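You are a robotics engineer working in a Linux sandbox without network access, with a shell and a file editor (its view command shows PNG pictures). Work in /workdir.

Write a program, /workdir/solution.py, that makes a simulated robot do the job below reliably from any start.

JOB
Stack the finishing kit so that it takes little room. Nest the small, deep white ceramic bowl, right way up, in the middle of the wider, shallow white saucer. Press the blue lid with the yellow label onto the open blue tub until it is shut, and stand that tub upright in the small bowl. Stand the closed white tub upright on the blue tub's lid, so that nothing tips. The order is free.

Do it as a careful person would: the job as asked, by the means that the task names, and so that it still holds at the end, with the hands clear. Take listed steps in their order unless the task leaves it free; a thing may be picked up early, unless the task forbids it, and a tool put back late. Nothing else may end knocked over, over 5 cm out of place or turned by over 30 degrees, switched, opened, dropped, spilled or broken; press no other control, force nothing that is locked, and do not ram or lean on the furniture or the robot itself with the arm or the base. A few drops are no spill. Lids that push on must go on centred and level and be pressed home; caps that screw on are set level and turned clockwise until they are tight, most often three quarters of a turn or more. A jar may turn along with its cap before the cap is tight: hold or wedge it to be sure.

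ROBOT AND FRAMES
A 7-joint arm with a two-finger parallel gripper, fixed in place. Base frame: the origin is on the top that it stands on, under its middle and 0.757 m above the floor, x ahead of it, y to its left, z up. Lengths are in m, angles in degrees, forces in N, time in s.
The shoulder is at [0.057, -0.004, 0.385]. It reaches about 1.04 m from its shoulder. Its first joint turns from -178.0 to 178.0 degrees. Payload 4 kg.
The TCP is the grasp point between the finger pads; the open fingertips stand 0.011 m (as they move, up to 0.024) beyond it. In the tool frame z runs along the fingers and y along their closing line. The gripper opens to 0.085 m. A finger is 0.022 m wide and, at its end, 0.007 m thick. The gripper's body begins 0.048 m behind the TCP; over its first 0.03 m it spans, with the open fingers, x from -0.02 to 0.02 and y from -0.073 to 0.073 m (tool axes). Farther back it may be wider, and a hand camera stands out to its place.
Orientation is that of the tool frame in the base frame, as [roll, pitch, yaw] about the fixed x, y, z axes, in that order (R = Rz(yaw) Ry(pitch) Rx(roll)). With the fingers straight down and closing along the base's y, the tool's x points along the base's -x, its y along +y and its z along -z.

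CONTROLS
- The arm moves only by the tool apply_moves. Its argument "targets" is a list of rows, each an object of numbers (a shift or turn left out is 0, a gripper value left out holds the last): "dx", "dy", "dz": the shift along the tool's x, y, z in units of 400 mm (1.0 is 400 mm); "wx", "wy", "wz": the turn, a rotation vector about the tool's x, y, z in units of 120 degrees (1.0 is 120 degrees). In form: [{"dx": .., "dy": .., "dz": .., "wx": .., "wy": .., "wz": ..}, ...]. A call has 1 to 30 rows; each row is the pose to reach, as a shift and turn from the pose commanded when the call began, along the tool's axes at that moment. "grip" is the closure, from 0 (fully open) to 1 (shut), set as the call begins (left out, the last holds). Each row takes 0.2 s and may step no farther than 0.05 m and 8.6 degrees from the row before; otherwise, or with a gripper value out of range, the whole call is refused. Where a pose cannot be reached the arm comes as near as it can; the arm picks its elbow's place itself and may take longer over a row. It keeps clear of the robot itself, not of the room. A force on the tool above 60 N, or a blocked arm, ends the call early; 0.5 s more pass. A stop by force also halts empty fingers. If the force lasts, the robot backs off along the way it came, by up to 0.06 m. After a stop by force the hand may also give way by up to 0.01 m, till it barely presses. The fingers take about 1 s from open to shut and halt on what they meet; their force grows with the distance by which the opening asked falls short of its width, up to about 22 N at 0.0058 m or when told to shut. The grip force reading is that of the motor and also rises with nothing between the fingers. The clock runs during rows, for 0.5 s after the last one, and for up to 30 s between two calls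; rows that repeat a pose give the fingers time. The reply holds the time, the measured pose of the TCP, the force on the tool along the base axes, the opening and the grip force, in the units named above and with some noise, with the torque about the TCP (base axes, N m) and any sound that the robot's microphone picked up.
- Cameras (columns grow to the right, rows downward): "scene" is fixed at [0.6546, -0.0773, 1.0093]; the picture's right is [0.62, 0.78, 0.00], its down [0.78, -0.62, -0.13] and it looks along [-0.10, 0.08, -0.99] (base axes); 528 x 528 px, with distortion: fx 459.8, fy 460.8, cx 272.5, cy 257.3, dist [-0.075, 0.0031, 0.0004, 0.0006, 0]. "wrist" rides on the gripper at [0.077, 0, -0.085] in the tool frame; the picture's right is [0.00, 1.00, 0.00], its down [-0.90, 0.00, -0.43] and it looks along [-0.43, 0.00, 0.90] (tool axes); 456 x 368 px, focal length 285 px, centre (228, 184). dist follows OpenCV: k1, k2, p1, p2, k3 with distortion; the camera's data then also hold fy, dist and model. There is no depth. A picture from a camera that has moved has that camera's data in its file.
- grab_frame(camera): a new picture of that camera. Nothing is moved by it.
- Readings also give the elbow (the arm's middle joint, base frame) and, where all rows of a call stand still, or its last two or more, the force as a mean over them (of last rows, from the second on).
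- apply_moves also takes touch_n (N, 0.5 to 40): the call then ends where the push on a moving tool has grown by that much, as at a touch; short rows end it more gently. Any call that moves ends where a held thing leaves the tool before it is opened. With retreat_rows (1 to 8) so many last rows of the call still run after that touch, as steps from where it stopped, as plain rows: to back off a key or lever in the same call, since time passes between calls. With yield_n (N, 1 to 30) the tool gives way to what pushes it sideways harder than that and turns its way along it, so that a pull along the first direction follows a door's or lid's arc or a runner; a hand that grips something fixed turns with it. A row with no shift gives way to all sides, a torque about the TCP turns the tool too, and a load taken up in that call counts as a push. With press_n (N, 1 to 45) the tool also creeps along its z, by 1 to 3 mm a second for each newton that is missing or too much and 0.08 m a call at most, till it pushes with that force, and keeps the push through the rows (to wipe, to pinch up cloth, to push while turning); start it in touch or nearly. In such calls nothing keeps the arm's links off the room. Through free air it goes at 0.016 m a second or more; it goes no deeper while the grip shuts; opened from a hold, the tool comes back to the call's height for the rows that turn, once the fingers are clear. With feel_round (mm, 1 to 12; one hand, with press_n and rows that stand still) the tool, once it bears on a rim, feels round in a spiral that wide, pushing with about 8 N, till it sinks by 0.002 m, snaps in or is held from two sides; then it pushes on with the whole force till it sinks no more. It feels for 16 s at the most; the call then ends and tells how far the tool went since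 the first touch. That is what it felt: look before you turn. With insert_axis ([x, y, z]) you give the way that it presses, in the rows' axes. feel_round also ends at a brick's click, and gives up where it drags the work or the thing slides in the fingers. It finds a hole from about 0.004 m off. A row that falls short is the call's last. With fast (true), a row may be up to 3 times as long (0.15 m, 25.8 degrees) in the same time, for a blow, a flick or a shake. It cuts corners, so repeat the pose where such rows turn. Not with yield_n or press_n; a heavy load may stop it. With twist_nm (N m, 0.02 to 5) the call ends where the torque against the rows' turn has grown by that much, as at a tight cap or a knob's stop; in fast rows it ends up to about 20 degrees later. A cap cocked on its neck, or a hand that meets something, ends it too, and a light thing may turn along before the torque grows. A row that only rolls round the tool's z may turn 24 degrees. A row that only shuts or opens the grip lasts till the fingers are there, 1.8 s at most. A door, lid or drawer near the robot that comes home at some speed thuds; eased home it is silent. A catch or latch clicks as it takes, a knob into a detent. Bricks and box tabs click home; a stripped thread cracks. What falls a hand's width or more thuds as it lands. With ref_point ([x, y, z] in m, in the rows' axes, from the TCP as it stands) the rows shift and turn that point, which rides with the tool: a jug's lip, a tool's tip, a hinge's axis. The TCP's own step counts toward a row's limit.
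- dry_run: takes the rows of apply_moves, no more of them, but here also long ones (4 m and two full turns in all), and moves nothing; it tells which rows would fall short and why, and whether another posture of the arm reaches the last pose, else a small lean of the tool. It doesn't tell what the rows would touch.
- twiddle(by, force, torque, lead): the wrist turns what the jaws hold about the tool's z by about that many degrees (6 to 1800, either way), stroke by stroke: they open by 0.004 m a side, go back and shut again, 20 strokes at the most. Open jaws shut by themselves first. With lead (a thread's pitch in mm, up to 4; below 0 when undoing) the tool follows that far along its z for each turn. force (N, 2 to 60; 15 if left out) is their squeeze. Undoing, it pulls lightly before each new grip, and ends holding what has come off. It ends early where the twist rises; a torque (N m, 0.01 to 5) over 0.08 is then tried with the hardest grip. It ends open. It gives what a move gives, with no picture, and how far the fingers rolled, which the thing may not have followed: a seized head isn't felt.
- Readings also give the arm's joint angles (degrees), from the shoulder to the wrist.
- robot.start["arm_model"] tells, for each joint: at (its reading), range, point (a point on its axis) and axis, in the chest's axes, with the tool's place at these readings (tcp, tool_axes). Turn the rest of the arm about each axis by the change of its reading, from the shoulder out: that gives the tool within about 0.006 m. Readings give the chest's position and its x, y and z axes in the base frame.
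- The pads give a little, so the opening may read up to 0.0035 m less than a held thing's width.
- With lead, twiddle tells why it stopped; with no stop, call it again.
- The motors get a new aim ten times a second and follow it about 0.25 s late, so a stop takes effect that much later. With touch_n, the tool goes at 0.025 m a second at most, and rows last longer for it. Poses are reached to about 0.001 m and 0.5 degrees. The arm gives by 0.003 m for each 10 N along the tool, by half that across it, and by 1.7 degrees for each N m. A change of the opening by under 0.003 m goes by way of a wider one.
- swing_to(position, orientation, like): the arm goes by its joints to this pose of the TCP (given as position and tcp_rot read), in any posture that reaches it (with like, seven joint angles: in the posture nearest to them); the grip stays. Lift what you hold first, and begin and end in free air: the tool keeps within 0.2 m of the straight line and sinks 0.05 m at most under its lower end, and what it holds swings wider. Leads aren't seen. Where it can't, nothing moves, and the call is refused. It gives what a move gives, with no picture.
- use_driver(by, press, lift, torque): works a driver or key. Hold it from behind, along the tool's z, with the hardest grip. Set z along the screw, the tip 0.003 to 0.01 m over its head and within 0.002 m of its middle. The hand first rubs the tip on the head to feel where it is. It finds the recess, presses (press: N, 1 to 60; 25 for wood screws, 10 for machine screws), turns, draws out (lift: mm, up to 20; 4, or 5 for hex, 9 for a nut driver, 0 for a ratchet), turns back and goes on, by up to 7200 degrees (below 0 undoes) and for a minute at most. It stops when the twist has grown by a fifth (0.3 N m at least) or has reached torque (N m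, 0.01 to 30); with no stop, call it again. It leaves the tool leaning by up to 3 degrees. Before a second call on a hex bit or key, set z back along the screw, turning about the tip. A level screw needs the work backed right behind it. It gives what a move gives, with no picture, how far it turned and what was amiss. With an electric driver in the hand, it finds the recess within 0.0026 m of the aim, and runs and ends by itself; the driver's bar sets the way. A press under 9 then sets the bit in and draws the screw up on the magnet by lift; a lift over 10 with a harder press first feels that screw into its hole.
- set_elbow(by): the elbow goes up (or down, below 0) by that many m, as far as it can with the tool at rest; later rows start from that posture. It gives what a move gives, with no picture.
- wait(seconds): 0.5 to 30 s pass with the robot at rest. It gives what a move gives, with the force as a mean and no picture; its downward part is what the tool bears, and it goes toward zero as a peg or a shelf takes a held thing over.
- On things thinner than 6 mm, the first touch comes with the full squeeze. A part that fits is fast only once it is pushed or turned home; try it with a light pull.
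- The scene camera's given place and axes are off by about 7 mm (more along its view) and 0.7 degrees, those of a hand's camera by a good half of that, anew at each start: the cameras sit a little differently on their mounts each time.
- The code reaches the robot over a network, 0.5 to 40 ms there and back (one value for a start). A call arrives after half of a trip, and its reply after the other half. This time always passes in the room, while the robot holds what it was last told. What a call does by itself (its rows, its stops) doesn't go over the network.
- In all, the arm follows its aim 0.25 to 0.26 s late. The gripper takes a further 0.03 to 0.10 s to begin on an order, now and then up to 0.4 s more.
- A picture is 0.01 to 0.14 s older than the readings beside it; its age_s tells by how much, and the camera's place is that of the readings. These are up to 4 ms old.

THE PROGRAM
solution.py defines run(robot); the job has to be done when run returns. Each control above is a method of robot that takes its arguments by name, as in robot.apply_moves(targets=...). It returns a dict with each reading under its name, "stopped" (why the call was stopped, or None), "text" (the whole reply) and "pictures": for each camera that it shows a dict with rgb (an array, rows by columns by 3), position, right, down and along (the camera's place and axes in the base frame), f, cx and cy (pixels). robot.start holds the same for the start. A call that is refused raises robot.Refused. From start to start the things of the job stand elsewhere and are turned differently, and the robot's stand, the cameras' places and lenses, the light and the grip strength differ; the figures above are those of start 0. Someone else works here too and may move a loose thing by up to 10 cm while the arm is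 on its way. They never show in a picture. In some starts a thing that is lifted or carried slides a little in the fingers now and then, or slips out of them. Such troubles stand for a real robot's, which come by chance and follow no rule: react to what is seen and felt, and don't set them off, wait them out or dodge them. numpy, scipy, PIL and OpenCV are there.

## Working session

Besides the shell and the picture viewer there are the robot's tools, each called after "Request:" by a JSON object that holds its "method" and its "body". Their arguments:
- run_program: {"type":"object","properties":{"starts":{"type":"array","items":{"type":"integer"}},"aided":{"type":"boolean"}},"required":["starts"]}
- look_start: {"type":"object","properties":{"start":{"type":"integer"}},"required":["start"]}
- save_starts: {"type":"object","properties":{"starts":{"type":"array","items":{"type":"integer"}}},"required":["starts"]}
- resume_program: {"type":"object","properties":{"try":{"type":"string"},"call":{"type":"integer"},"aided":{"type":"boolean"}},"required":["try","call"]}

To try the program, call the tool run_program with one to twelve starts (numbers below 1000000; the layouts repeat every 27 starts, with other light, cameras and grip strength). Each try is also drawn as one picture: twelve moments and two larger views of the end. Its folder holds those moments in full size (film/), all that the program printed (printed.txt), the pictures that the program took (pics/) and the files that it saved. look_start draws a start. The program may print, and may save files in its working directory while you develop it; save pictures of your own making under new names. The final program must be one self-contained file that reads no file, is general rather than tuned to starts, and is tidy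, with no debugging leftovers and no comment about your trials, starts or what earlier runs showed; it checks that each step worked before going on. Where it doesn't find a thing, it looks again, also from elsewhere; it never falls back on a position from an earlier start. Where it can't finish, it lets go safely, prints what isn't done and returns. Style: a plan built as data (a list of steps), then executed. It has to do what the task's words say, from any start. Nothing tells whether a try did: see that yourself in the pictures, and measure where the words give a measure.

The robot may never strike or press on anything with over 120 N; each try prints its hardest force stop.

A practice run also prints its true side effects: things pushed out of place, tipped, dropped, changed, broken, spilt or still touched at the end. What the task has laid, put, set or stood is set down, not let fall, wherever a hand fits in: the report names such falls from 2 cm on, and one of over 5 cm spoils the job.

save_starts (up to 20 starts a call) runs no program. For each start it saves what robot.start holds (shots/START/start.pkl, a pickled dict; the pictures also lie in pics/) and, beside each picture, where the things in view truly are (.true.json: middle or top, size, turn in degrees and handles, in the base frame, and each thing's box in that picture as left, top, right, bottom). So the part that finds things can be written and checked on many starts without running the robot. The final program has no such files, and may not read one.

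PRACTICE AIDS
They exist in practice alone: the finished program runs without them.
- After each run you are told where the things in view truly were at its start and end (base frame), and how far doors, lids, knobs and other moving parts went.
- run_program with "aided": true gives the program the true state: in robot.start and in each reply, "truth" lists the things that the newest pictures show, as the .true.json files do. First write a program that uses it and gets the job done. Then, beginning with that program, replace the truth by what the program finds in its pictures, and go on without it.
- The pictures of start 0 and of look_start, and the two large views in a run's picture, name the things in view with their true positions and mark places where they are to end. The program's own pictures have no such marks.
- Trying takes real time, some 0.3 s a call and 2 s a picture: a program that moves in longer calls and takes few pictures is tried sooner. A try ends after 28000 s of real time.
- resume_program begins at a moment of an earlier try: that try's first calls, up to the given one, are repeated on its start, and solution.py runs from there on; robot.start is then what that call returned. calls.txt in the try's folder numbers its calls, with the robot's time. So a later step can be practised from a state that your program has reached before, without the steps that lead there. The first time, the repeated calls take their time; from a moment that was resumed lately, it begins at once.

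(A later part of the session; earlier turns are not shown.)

Request:
{"method": "run_program", "body": {"starts": [288,294,295,296,315,342,312,304,305,298,299,309], "aided": true}}

```text
start 288: the program ran to its end; ended at 344 s after 217 calls; force stops 0; side effects: none; picture: runs/034_start288/film.png
truly, at the start (base frame, m): dip dish middle [0.738, 0.722, 0.015], turned 2.0 degrees; trinket dish middle [0.518, 0.58, 0.012], turned -137.0 degrees; flux tub middle [0.401, 0.725, 0.011], turned 10.0 degrees; wax tub middle [0.304, 0.304, 0.014], turned 45.0 degrees; flux tub lid middle [0.389, 0.629, 0.005], turned 45.0 degrees; bass tailpiece stud middle [-0.07, 0.492, 0.079], turned to -0.0 degrees (shut -720.0, open 720.0); tailpiece middle [-0.098, 0.525, 0.076], slid to 0.0 (shut -0.003, open 0.003); treble tailpiece stud middle [-0.125, 0.557, 0.079], turned to -0.0 degrees (shut -720.0, open 720.0); guitar volume knob middle [-0.136, 0.598, 0.078], turned to 300.0 degrees (shut 0.0, open 300.0); electric guitar middle [-0.36, 0.3, 0.047], turned 40.0 degrees; guitar tone knob middle [-0.185, 0.614, 0.074], turned to 300.0 degrees (shut 0.0, open 300.0); guitar bass-cut knob middle [-0.138, 0.652, 0.071], turned to 0.0 degrees (shut 0.0, open 300.0); guitar strap middle [-0.079, 0.359, 0.009]; notched straightedge middle [-0.083, 0.312, 0.004], turned 30.0 degrees; guitar jack plug middle [0.057, 0.728, 0.01], turned 45.0 degrees; capo middle [-0.165, 0.226, 0.011], turned 30.0 degrees
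truly, at the end (base frame, m): dip dish middle [0.513, 0.583, 0.023], turned -7.0 degrees; trinket dish middle [0.516, 0.582, 0.012], turned -136.0 degrees; wax tub lid middle [0.515, 0.584, 0.067], turned 46.0 degrees; brown flux dauber middle [0.509, 0.742, 0.035], turned 45.0 degrees; wiring jig middle [0.453, 0.806, 0.018], turned 53.0 degrees; rosewood offcut middle [0.297, 0.749, 0.004], turned 41.0 degrees
truly, parts that move: bass tailpiece stud turns from -720 (shut) to 720 (open) degrees: -0 at the start, -0 to -0 on the way, -0 at the end; tailpiece slides from -3 (shut) to 3 (open) mm: 0 at the start, 0 to 0 on the way, 0 at the end; treble tailpiece stud turns from -720 (shut) to 720 (open) degrees: -0 at the start, -0 to -0 on the way, -0 at the end; guitar volume knob turns from 0 (shut) to 300 (open) degrees: 300 at the start, 300 to 300 on the way, 300 at the end; guitar tone knob turns from 0 (shut) to 300 (open) degrees: 300 at the start, 300 to 300 on the way, 300 at the end; guitar bass-cut knob turns from 0 (shut) to 300 (open) degrees: 0 at the start, 0 to 0 on the way, 0 at the end; amplifier gain knob turns from 0 (shut) to 270 (open) degrees: 135 at the start, 135 to 135 on the way, 135 at the end; soldering heat knob turns from 0 (shut) to 270 (open) degrees: 0 at the start, 0 to 0 on the way, 0 at the end

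start 294: the program ran to its end; ended at 339 s after 214 calls; force stops 0; side effects: none; picture: runs/034_start294/film.png
truly, at the start (base frame, m): dip dish middle [0.767, -0.054, 0.015], turned -117.0 degrees; trinket dish middle [0.613, 0.037, 0.012], turned 105.0 degrees; flux tub middle [0.84, 0.214, 0.011], turned -20.0 degrees; flux tub lid middle [0.77, 0.17, 0.005], turned 0.0 degrees; bass tailpiece stud middle [0.348, 0.398, 0.079], turned to -0.0 degrees (shut -720.0, open 720.0); tailpiece middle [0.352, 0.44, 0.076], slid to 0.0 (shut -0.003, open 0.003); treble tailpiece stud middle [0.355, 0.482, 0.079], turned to -0.0 degrees (shut -720.0, open 720.0); guitar volume knob middle [0.376, 0.52, 0.078], turned to 300.0 degrees (shut 0.0, open 300.0); guitar tone knob middle [0.353, 0.565, 0.074], turned to 300.0 degrees (shut 0.0, open 300.0); electric guitar middle [0.008, 0.467, 0.047], turned -5.0 degrees; guitar bass-cut knob middle [0.413, 0.559, 0.071], turned to 0.0 degrees (shut 0.0, open 300.0); guitar strap middle [0.248, 0.309, 0.009]; notched straightedge middle [0.212, 0.279, 0.004], turned -15.0 degrees; guitar jack plug middle [0.605, 0.474, 0.01], turned 0.0 degrees; capo middle [0.093, 0.277, 0.011], turned -15.0 degrees; capo lever middle [0.092, 0.273, 0.01], turned to -0.0 degrees (shut 0.0, open 25.0)
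truly, at the end (base frame, m): dip dish middle [0.614, 0.034, 0.023], turned -111.0 degrees; trinket dish middle [0.613, 0.036, 0.012], turned 104.0 degrees; flux tub lid middle [0.615, 0.034, 0.036], turned -9.0 degrees; wax tub lid middle [0.615, 0.034, 0.067], turned 3.0 degrees; guitar pick middle [0.621, 0.188, 0.004], turned 40.0 degrees; brown flux dauber middle [0.935, 0.165, 0.035], turned 0.0 degrees
truly, parts that move: bass tailpiece stud turns from -720 (shut) to 720 (open) degrees: -0 at the start, -0 to -0 on the way, -0 at the end; tailpiece slides from -3 (shut) to 3 (open) mm: 0 at the start, 0 to 0 on the way, 0 at the end; treble tailpiece stud turns from -720 (shut) to 720 (open) degrees: -0 at the start, -0 to -0 on the way, -0 at the end; guitar volume knob turns from 0 (shut) to 300 (open) degrees: 300 at the start, 300 to 300 on the way, 300 at the end; guitar tone knob turns from 0 (shut) to 300 (open) degrees: 300 at the start, 300 to 300 on the way, 300 at the end; guitar bass-cut knob turns from 0 (shut) to 300 (open) degrees: 0 at the start, 0 to 0 on the way, 0 at the end; capo lever turns from 0 (shut) to 25 (open) degrees: -0 at the start, -0 to -0 on the way, -0 at the end; amplifier gain knob turns from 0 (shut) to 270 (open) degrees: 135 at the start, 135 to 135 on the way, 135 at the end

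start 295: the program ran to its end; ended at 339 s after 212 calls; force stops 0; side effects: none; picture: runs/034_start295/film.png
truly, at the start (base frame, m): dip dish middle [0.884, -0.013, 0.015], turned -43.0 degrees; trinket dish middle [0.628, 0.012, 0.012], turned 124.0 degrees; flux tub middle [0.718, 0.242, 0.011], turned 40.0 degrees; wax tub middle [0.48, 0.0, 0.014], turned 0.0 degrees; flux tub lid middle [0.77, 0.17, 0.005], turned 0.0 degrees; bass tailpiece stud middle [0.348, 0.398, 0.079], turned to -0.0 degrees (shut -720.0, open 720.0); tailpiece middle [0.352, 0.44, 0.076], slid to 0.0 (shut -0.003, open 0.003); guitar pick middle [0.621, 0.188, 0.004], turned 40.0 degrees; guitar strap middle [0.248, 0.309, 0.009]; wax tub lid middle [0.48, 0.0, 0.026], turned 0.0 degrees; electric guitar middle [0.008, 0.467, 0.047], turned -5.0 degrees; notched straightedge middle [0.212, 0.279, 0.004], turned -15.0 degrees; guitar bass-cut knob middle [0.413, 0.559, 0.071], turned to 0.0 degrees (shut 0.0, open 300.0); guitar jack plug middle [0.605, 0.474, 0.01], turned 0.0 degrees; rosewood offcut middle [0.79, 0.32, 0.004], turned -4.0 degrees
truly, at the end (base frame, m): dip dish middle [0.629, 0.012, 0.023], turned -51.0 degrees; trinket dish middle [0.628, 0.012, 0.012], turned 125.0 degrees; wax tub lid middle [0.631, 0.014, 0.067], turned 2.0 degrees; guitar pick middle [0.621, 0.188, 0.004], turned 40.0 degrees; brown flux dauber middle [0.935, 0.165, 0.035], turned 0.0 degrees
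truly, parts that move: bass tailpiece stud turns from -720 (shut) to 720 (open) degrees: -0 at the start, -0 to -0 on the way, -0 at the end; tailpiece slides from -3 (shut) to 3 (open) mm: 0 at the start, 0 to 0 on the way, 0 at the end; guitar bass-cut knob turns from 0 (shut) to 300 (open) degrees: 0 at the start, 0 to 0 on the way, 0 at the end; amplifier gain knob turns from 0 (shut) to 270 (open) degrees: 135 at the start, 135 to 135 on the way, 135 at the end

start 296: the program ran to its end; ended at 359 s after 223 calls; force stops 0; side effects: none; picture: runs/034_start296/film.png
truly, at the start (base frame, m): dip dish middle [0.78, 0.531, 0.012], turned 76.0 degrees; trinket dish middle [0.851, 0.276, 0.009], turned 141.0 degrees; flux tub middle [0.429, 0.538, 0.008], turned -56.0 degrees; wax tub middle [0.8, 0.08, 0.011], turned 90.0 degrees; flux tub lid middle [0.63, 0.37, 0.002], turned 90.0 degrees; bass tailpiece stud middle [0.402, -0.052, 0.076], turned to -0.0 degrees (shut -720.0, open 720.0); tailpiece middle [0.36, -0.048, 0.073], slid to 0.0 (shut -0.003, open 0.003); guitar strap middle [0.491, -0.152, 0.006]; notched straightedge middle [0.521, -0.188, 0.001], turned 75.0 degrees; treble tailpiece stud middle [0.318, -0.045, 0.076], turned to -0.0 degrees (shut -720.0, open 720.0); electric guitar middle [0.333, -0.392, 0.044], turned 85.0 degrees; guitar volume knob middle [0.28, -0.023, 0.075], turned to 300.0 degrees (shut 0.0, open 300.0); wax tub lid middle [0.8, 0.08, 0.023], turned 90.0 degrees; guitar pick middle [0.612, 0.222, 0.001], turned 130.0 degrees; capo lever middle [0.527, -0.308, 0.007], turned to -0.0 degrees (shut 0.0, open 25.0); capo middle [0.523, -0.306, 0.008], turned 75.0 degrees
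truly, at the end (base frame, m): dip dish middle [0.849, 0.277, 0.02], turned 39.0 degrees; trinket dish middle [0.851, 0.276, 0.009], turned 141.0 degrees; wax tub lid middle [0.85, 0.278, 0.064], turned 103.0 degrees; guitar pick middle [0.612, 0.222, 0.001], turned 130.0 degrees; brown flux dauber middle [0.635, 0.535, 0.032], turned 90.0 degrees
truly, parts that move: bass tailpiece stud turns from -720 (shut) to 720 (open) degrees: -0 at the start, -0 to -0 on the way, -0 at the end; tailpiece slides from -3 (shut) to 3 (open) mm: 0 at the start, 0 to 0 on the way, 0 at the end; treble tailpiece stud turns from -720 (shut) to 720 (open) degrees: -0 at the start, -0 to -0 on the way, -0 at the end; guitar volume knob turns from 0 (shut) to 300 (open) degrees: 300 at the start, 300 to 300 on the way, 300 at the end; capo lever turns from 0 (shut) to 25 (open) degrees: -0 at the start, -0 to -0 on the way, -0 at the end; amplifier gain knob turns from 0 (shut) to 270 (open) degrees: 135 at the start, 135 to 135 on the way, 135 at the end; amplifier volume knob turns from 0 (shut) to 270 (open) degrees: 135 at the start, 135 to 135 on the way, 135 at the end; soldering heat knob turns from 0 (shut) to 270 (open) degrees: 0 at the start, 0 to 0 on the way, 0 at the end

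start 315: the program ran to its end; ended at 350 s after 218 calls; force stops 0; side effects: none; picture: runs/034_start315/film.png
truly, at the start (base frame, m): dip dish middle [0.738, 0.722, 0.015], turned 2.0 degrees; trinket dish middle [0.518, 0.58, 0.012], turned -137.0 degrees; flux tub middle [0.401, 0.725, 0.011], turned 10.0 degrees; flux tub lid middle [0.389, 0.629, 0.005], turned 45.0 degrees; wax tub lid middle [0.304, 0.304, 0.026], turned 45.0 degrees; guitar pick middle [0.271, 0.537, 0.004], turned 85.0 degrees; bass tailpiece stud middle [-0.07, 0.492, 0.079], turned to -0.0 degrees (shut -720.0, open 720.0)
truly, at the end (base frame, m): dip dish middle [0.515, 0.581, 0.023], turned -6.0 degrees; trinket dish middle [0.517, 0.58, 0.012], turned -136.0 degrees; flux tub lid middle [0.515, 0.581, 0.036], turned 35.0 degrees; wax tub lid middle [0.515, 0.582, 0.067], turned 46.0 degrees; brown flux dauber middle [0.509, 0.742, 0.035], turned 45.0 degrees; guitar pick middle [0.271, 0.537, 0.004], turned 85.0 degrees; wiring jig middle [0.453, 0.806, 0.018], turned 53.0 degrees; rosewood offcut middle [0.297, 0.749, 0.004], turned 41.0 degrees
truly, parts that move: bass tailpiece stud turns from -720 (shut) to 720 (open) degrees: -0 at the start, -0 to -0 on the way, -0 at the end

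start 342: the program ran to its end; ended at 353 s after 218 calls; force stops 0; side effects: none; picture: runs/034_start342/film.png
truly, at the start (base frame, m): dip dish middle [0.738, 0.722, 0.015], turned 2.0 degrees; trinket dish middle [0.518, 0.58, 0.012], turned -137.0 degrees; flux tub middle [0.401, 0.725, 0.011], turned 10.0 degrees; flux tub lid middle [0.389, 0.629, 0.005], turned 45.0 degrees; wax tub lid middle [0.304, 0.304, 0.026], turned 45.0 degrees
truly, at the end (base frame, m): dip dish middle [0.519, 0.583, 0.023], turned 3.0 degrees; trinket dish middle [0.518, 0.58, 0.012], turned -137.0 degrees; wax tub lid middle [0.519, 0.583, 0.067], turned 45.0 degrees; brown flux dauber middle [0.509, 0.742, 0.035], turned 45.0 degrees; guitar pick middle [0.271, 0.537, 0.004], turned 85.0 degrees; wiring jig middle [0.453, 0.806, 0.018], turned 53.0 degrees; rosewood offcut middle [0.297, 0.749, 0.004], turned 41.0 degrees
truly, parts that move: bass tailpiece stud turns from -720 (shut) to 720 (open) degrees: -0 at the start, -0 to -0 on the way, -0 at the end; tailpiece slides from -3 (shut) to 3 (open) mm: 0 at the start, 0 to 0 on the way, 0 at the end; amplifier gain knob turns from 0 (shut) to 270 (open) degrees: 135 at the start, 135 to 135 on the way, 135 at the end; amplifier volume knob turns from 0 (shut) to 270 (open) degrees: 135 at the start, 135 to 135 on the way, 135 at the end; soldering heat knob turns from 0 (shut) to 270 (open) degrees: 0 at the start, 0 to 0 on the way, 0 at the end

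start 312: the program ran to its end; ended at 354 s after 213 calls; force stops 0; side effects: none; picture: runs/034_start312/film.png
truly, at the start (base frame, m): dip dish middle [0.865, -0.127, 0.012], turned 26.0 degrees; trinket dish middle [0.757, -0.309, 0.009], turned -63.0 degrees; flux tub middle [0.614, -0.009, 0.008], turned 135.0 degrees; wax tub middle [0.551, -0.58, 0.011], turned 45.0 degrees; flux tub lid middle [0.636, -0.255, 0.002], turned 45.0 degrees; guitar pick middle [0.518, -0.347, 0.001], turned 85.0 degrees; guitar jack plug middle [0.305, -0.156, 0.007], turned 45.0 degrees; rosewood offcut middle [0.544, -0.134, 0.001], turned 41.0 degrees; wax tub lid middle [0.551, -0.58, 0.023], turned 45.0 degrees; microfibre cloth middle [0.445, -0.011, 0.0]; guitar strap middle [0.168, -0.525, 0.006]; input jack plug middle [0.28, 0.071, 0.196], turned 45.0 degrees; electric guitar middle [-0.113, -0.584, 0.044], turned 40.0 degrees; brown flux dauber middle [0.757, -0.142, 0.032], turned 45.0 degrees
truly, at the end (base frame, m): dip dish middle [0.757, -0.309, 0.02], turned 19.0 degrees; trinket dish middle [0.757, -0.309, 0.009], turned -63.0 degrees; wax tub lid middle [0.757, -0.309, 0.064], turned 31.0 degrees; brown flux dauber middle [0.757, -0.142, 0.032], turned 45.0 degrees; guitar pick middle [0.518, -0.347, 0.001], turned 85.0 degrees; wiring jig middle [0.7, -0.078, 0.015], turned 53.0 degrees; rosewood offcut middle [0.544, -0.134, 0.001], turned 41.0 degrees
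truly, parts that move: amplifier volume knob turns from 0 (shut) to 270 (open) degrees: 135 at the start, 135 to 135 on the way, 135 at the end; amplifier gain knob turns from 0 (shut) to 270 (open) degrees: 135 at the start, 135 to 135 on the way, 135 at the end; soldering heat knob turns from 0 (shut) to 270 (open) degrees: 0 at the start, 0 to 0 on the way, 0 at the end; soldering power switch turns from -18 (shut) to 18 (open) degrees: -18 at the start, -18 to -18 on the way, -18 at the end

start 304: the program ran to its end; ended at 359 s after 224 calls; force stops 0; side effects: none; picture: runs/034_start304/film.png
truly, at the start (base frame, m): dip dish middle [0.732, 0.553, 0.012], turned 87.0 degrees; trinket dish middle [0.897, 0.26, 0.009], turned 114.0 degrees; flux tub middle [0.451, 0.521, 0.008], turned 69.0 degrees; flux tub lid middle [0.63, 0.37, 0.002], turned 90.0 degrees; amplifier volume knob middle [0.146, 0.462, 0.196], turned to 135.0 degrees (shut 0.0, open 270.0); amplifier gain knob middle [0.146, 0.4, 0.196], turned to 135.0 degrees (shut 0.0, open 270.0); input jack plug middle [0.148, 0.348, 0.196], turned 90.0 degrees; practice amplifier middle [0.12, 0.44, 0.093], turned 90.0 degrees; white wax dauber middle [0.28, 0.545, 0.032], turned 90.0 degrees; grey oil dauber middle [0.34, 0.55, 0.032], turned 90.0 degrees; microfibre cloth middle [0.322, 0.407, 0.0]; soldering heat knob middle [0.216, 0.647, 0.08], turned to 0.0 degrees (shut 0.0, open 270.0); soldering iron middle [0.382, 0.635, 0.031], turned 90.0 degrees; soldering station middle [0.19, 0.665, 0.035], turned 90.0 degrees; rosewood offcut middle [0.48, 0.39, 0.001], turned 86.0 degrees; soldering iron rest middle [0.402, 0.635, 0.017], turned 90.0 degrees
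truly, at the end (base frame, m): dip dish middle [0.896, 0.262, 0.02], turned 65.0 degrees; trinket dish middle [0.896, 0.261, 0.009], turned 114.0 degrees; wax tub middle [0.896, 0.262, 0.052], turned 51.0 degrees; flux tub lid middle [0.896, 0.262, 0.033], turned 74.0 degrees; wax tub lid middle [0.896, 0.262, 0.064], turned 51.0 degrees; guitar pick middle [0.612, 0.222, 0.001], turned 130.0 degrees; brown flux dauber middle [0.635, 0.535, 0.032], turned 90.0 degrees
truly, parts that move: amplifier volume knob turns from 0 (shut) to 270 (open) degrees: 135 at the start, 135 to 135 on the way, 135 at the end; amplifier gain knob turns from 0 (shut) to 270 (open) degrees: 135 at the start, 135 to 135 on the way, 135 at the end; soldering heat knob turns from 0 (shut) to 270 (open) degrees: 0 at the start, 0 to 0 on the way, 0 at the end; bass tailpiece stud turns from -720 (shut) to 720 (open) degrees: -0 at the start, -0 to -0 on the way, -0 at the end; soldering power switch turns from -18 (shut) to 18 (open) degrees: -18 at the start, -18 to -18 on the way, -18 at the end; tailpiece slides from -3 (shut) to 3 (open) mm: 0 at the start, 0 to 0 on the way, 0 at the end

start 305: the program ran to its end; ended at 345 s after 207 calls; force stops 0; side effects: none; picture: runs/034_start305/film.png
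truly, at the start (base frame, m): dip dish middle [0.79, 0.404, 0.012], turned -104.0 degrees; trinket dish middle [0.721, 0.219, 0.009], turned 123.0 degrees; flux tub middle [0.439, 0.538, 0.008], turned 152.0 degrees; flux tub lid middle [0.63, 0.37, 0.002], turned 90.0 degrees; microfibre cloth middle [0.322, 0.407, 0.0]; rosewood offcut middle [0.48, 0.39, 0.001], turned 86.0 degrees; amplifier gain knob middle [0.146, 0.4, 0.196], turned to 135.0 degrees (shut 0.0, open 270.0); input jack plug middle [0.148, 0.348, 0.196], turned 90.0 degrees; amplifier volume knob middle [0.146, 0.462, 0.196], turned to 135.0 degrees (shut 0.0, open 270.0); grey oil dauber middle [0.34, 0.55, 0.032], turned 90.0 degrees; white wax dauber middle [0.28, 0.545, 0.032], turned 90.0 degrees; guitar jack plug middle [0.326, 0.205, 0.007], turned 90.0 degrees; wiring jig middle [0.55, 0.54, 0.015], turned 98.0 degrees; practice amplifier middle [0.12, 0.44, 0.093], turned 90.0 degrees; soldering iron middle [0.382, 0.635, 0.031], turned 90.0 degrees; soldering iron rest middle [0.402, 0.635, 0.017], turned 90.0 degrees
truly, at the end (base frame, m): dip dish middle [0.722, 0.219, 0.02], turned -133.0 degrees; trinket dish middle [0.721, 0.219, 0.009], turned 123.0 degrees; wax tub lid middle [0.722, 0.219, 0.064], turned 102.0 degrees; guitar pick middle [0.612, 0.222, 0.001], turned 130.0 degrees; rosewood offcut middle [0.48, 0.39, 0.001], turned 86.0 degrees; bass tailpiece stud middle [0.402, -0.052, 0.076], turned to -0.0 degrees (shut -720.0, open 720.0); brown flux dauber middle [0.635, 0.535, 0.032], turned 90.0 degrees; tailpiece middle [0.36, -0.048, 0.073], slid to 0.0 (shut -0.003, open 0.003)
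truly, parts that move: amplifier gain knob turns from 0 (shut) to 270 (open) degrees: 135 at the start, 135 to 135 on the way, 135 at the end; amplifier volume knob turns from 0 (shut) to 270 (open) degrees: 135 at the start, 135 to 135 on the way, 135 at the end; bass tailpiece stud turns from -720 (shut) to 720 (open) degrees: -0 at the start, -0 to -0 on the way, -0 at the end; tailpiece slides from -3 (shut) to 3 (open) mm: 0 at the start, 0 to 0 on the way, 0 at the end; treble tailpiece stud turns from -720 (shut) to 720 (open) degrees: -0 at the start, -0 to -0 on the way, -0 at the end; soldering heat knob turns from 0 (shut) to 270 (open) degrees: 0 at the start, 0 to 0 on the way, 0 at the end; soldering power switch turns from -18 (shut) to 18 (open) degrees: -18 at the start, -18 to -18 on the way, -18 at the end

start 298: the program ran to its end; ended at 355 s after 223 calls; force stops 0; side effects: none; picture: runs/034_start298/film.png
truly, at the start (base frame, m): dip dish middle [0.756, 0.231, 0.012], turned -7.0 degrees; trinket dish middle [0.894, 0.177, 0.009], turned 86.0 degrees; flux tub middle [0.459, 0.518, 0.008], turned -158.0 degrees; wax tub middle [0.8, 0.08, 0.011], turned 90.0 degrees; flux tub lid middle [0.63, 0.37, 0.002], turned 90.0 degrees; guitar pick middle [0.612, 0.222, 0.001], turned 130.0 degrees; guitar jack plug middle [0.326, 0.205, 0.007], turned 90.0 degrees; rosewood offcut middle [0.48, 0.39, 0.001], turned 86.0 degrees; bass tailpiece stud middle [0.402, -0.052, 0.076], turned to -0.0 degrees (shut -720.0, open 720.0); tailpiece middle [0.36, -0.048, 0.073], slid to 0.0 (shut -0.003, open 0.003); input jack plug middle [0.148, 0.348, 0.196], turned 90.0 degrees; treble tailpiece stud middle [0.318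, -0.045, 0.076], turned to -0.0 degrees (shut -720.0, open 720.0); guitar volume knob middle [0.28, -0.023, 0.075], turned to 300.0 degrees (shut 0.0, open 300.0); microfibre cloth middle [0.322, 0.407, 0.0]; amplifier gain knob middle [0.146, 0.4, 0.196], turned to 135.0 degrees (shut 0.0, open 270.0); wax tub lid middle [0.8, 0.08, 0.023], turned 90.0 degrees
truly, at the end (base frame, m): dip dish middle [0.895, 0.178, 0.02], turned -5.0 degrees; trinket dish middle [0.894, 0.177, 0.009], turned 86.0 degrees; flux tub lid middle [0.895, 0.177, 0.033], turned 69.0 degrees; wax tub lid middle [0.894, 0.177, 0.064], turned 67.0 degrees; guitar pick middle [0.612, 0.222, 0.001], turned 130.0 degrees
truly, parts that move: bass tailpiece stud turns from -720 (shut) to 720 (open) degrees: -0 at the start, -0 to -0 on the way, -0 at the end; tailpiece slides from -3 (shut) to 3 (open) mm: 0 at the start, 0 to 0 on the way, 0 at the end; treble tailpiece stud turns from -720 (shut) to 720 (open) degrees: -0 at the start, -0 to -0 on the way, -0 at the end; guitar volume knob turns from 0 (shut) to 300 (open) degrees: 300 at the start, 300 to 300 on the way, 300 at the end; amplifier gain knob turns from 0 (shut) to 270 (open) degrees: 135 at the start, 135 to 135 on the way, 135 at the end; amplifier volume knob turns from 0 (shut) to 270 (open) degrees: 135 at the start, 135 to 135 on the way, 135 at the end; soldering heat knob turns from 0 (shut) to 270 (open) degrees: 0 at the start, 0 to 0 on the way, 0 at the end

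start 299: the program ran to its end; ended at 369 s after 226 calls; force stops 0; side effects: none; picture: runs/034_start299/film.png
truly, at the start (base frame, m): dip dish middle [0.728, 0.599, 0.012], turned 117.0 degrees; trinket dish middle [0.781, 0.196, 0.009], turned -79.0 degrees; flux tub middle [0.615, 0.438, 0.008], turned 113.0 degrees; wax tub middle [0.8, 0.08, 0.011], turned 90.0 degrees; flux tub lid middle [0.63, 0.37, 0.002], turned 90.0 degrees; bass tailpiece stud middle [0.402, -0.052, 0.076], turned to -0.0 degrees (shut -720.0, open 720.0); tailpiece middle [0.36, -0.048, 0.073], slid to 0.0 (shut -0.003, open 0.003); guitar strap middle [0.491, -0.152, 0.006]; treble tailpiece stud middle [0.318, -0.045, 0.076], turned to -0.0 degrees (shut -720.0, open 720.0); notched straightedge middle [0.521, -0.188, 0.001], turned 75.0 degrees; electric guitar middle [0.333, -0.392, 0.044], turned 85.0 degrees; guitar volume knob middle [0.28, -0.023, 0.075], turned to 300.0 degrees (shut 0.0, open 300.0); guitar tone knob middle [0.235, -0.047, 0.071], turned to 300.0 degrees (shut 0.0, open 300.0); guitar bass-cut knob middle [0.241, 0.013, 0.068], turned to 0.0 degrees (shut 0.0, open 300.0); capo lever middle [0.527, -0.308, 0.007], turned to -0.0 degrees (shut 0.0, open 25.0); wax tub lid middle [0.8, 0.08, 0.023], turned 90.0 degrees
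truly, at the end (base frame, m): dip dish middle [0.782, 0.198, 0.02], turned 99.0 degrees; trinket dish middle [0.781, 0.196, 0.009], turned -79.0 degrees; wax tub middle [0.781, 0.199, 0.052], turned 149.0 degrees; flux tub lid middle [0.782, 0.198, 0.033], turned 32.0 degrees; wax tub lid middle [0.781, 0.199, 0.064], turned 149.0 degrees; guitar pick middle [0.612, 0.222, 0.001], turned 130.0 degrees; rosewood offcut middle [0.48, 0.39, 0.001], turned 86.0 degrees; brown flux dauber middle [0.635, 0.535, 0.032], turned 90.0 degrees; bass tailpiece stud middle [0.402, -0.052, 0.076], turned to -0.0 degrees (shut -720.0, open 720.0)
truly, parts that move: bass tailpiece stud turns from -720 (shut) to 720 (open) degrees: -0 at the start, -0 to -0 on the way, -0 at the end; tailpiece slides from -3 (shut) to 3 (open) mm: 0 at the start, 0 to 0 on the way, 0 at the end; treble tailpiece stud turns from -720 (shut) to 720 (open) degrees: -0 at the start, -0 to -0 on the way, -0 at the end; guitar volume knob turns from 0 (shut) to 300 (open) degrees: 300 at the start, 300 to 300 on the way, 300 at the end; guitar tone knob turns from 0 (shut) to 300 (open) degrees: 300 at the start, 300 to 300 on the way, 300 at the end; guitar bass-cut knob turns from 0 (shut) to 300 (open) degrees: 0 at the start, 0 to 0 on the way, 0 at the end; capo lever turns from 0 (shut) to 25 (open) degrees: -0 at the start, -0 to -0 on the way, -0 at the end; amplifier gain knob turns from 0 (shut) to 270 (open) degrees: 135 at the start, 135 to 135 on the way, 135 at the end

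start 309: the program ran to its end; ended at 362 s after 227 calls; force stops 0; side effects: none; picture: runs/034_start309/film.png
truly, at the start (base frame, m): dip dish middle [1.028, -0.021, 0.015], turned -164.0 degrees; trinket dish middle [0.593, 0.08, 0.012], turned -129.0 degrees; flux tub middle [0.79, 0.181, 0.011], turned -177.0 degrees; wax tub middle [0.43, 0.0, 0.014], turned 0.0 degrees; flux tub lid middle [0.72, 0.17, 0.005], turned 0.0 degrees; wax tub lid middle [0.43, 0.0, 0.026], turned 0.0 degrees
truly, at the end (base frame, m): dip dish middle [0.593, 0.082, 0.023], turned -174.0 degrees; trinket dish middle [0.593, 0.08, 0.012], turned -129.0 degrees; flux tub lid middle [0.593, 0.083, 0.036], turned -5.0 degrees; wax tub lid middle [0.593, 0.083, 0.067], turned 9.0 degrees; guitar pick middle [0.571, 0.188, 0.004], turned 40.0 degrees; rosewood offcut middle [0.74, 0.32, 0.004], turned -4.0 degrees; brown flux dauber middle [0.885, 0.165, 0.035], turned 0.0 degrees
truly, parts that move: bass tailpiece stud turns from -720 (shut) to 720 (open) degrees: -0 at the start, -0 to -0 on the way, -0 at the end; tailpiece slides from -3 (shut) to 3 (open) mm: 0 at the start, 0 to 0 on the way, 0 at the end; treble tailpiece stud turns from -720 (shut) to 720 (open) degrees: -0 at the start, -0 to -0 on the way, -0 at the end; guitar volume knob turns from 0 (shut) to 300 (open) degrees: 300 at the start, 300 to 300 on the way, 300 at the end
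```

```bash
cd /workdir && ls && wc -l core.py solution.py && cat mk.sh && ls runs | tail -5
```

```text
base.py
base2.py
core.py
data.py
e1.py
e2.py
e3.py
e4.py
e5.py
e6.py
e7.py
e8.py
e9.py
ed.py
exlib.py
exlib2.py
final_v1.py
kin.py
lib.py
maps.py
mk.sh
pics
rep.sh
runs
shots
show.py
solution.py
src
src_v1
src_v2
src_v3
src_v4
start0
t1.py
t10.py
t11.py
t12.py
t13.py
t14.py
t15.py
t16.py
t17.py
t18.py
t19.py
t2.py
t20.py
t21.py
t22.py
t23.py
t24.py
t25.py
t26.py
t27.py
t28.py
t29.py
t3.py
t30.py
t31.py
t32.py
t33.py
t34.py
t35.py
t36.py
t37.py
t38.py
t39.py
t4.py
t40.py
t41.py
t42.py
t43.py
t44.py
t45.py
t46.py
t47.py
t48.py
t49.py
t5.py
t50.py
t51.py
t6.py
t7.py
t8.py
t9.py
v
vis0.py
woods.pkl
  1306 core.py
  1384 solution.py
  2690 total
cat src/a_head.py src/b0_parts.py src/b1_hand.py src/b2_vision.py src/b3_*.py src/c_arm.py src/d_*.py > core.py; cat core.py src/dev.py > solution.py
034_start305
034_start309
034_start312
034_start315
034_start342
```

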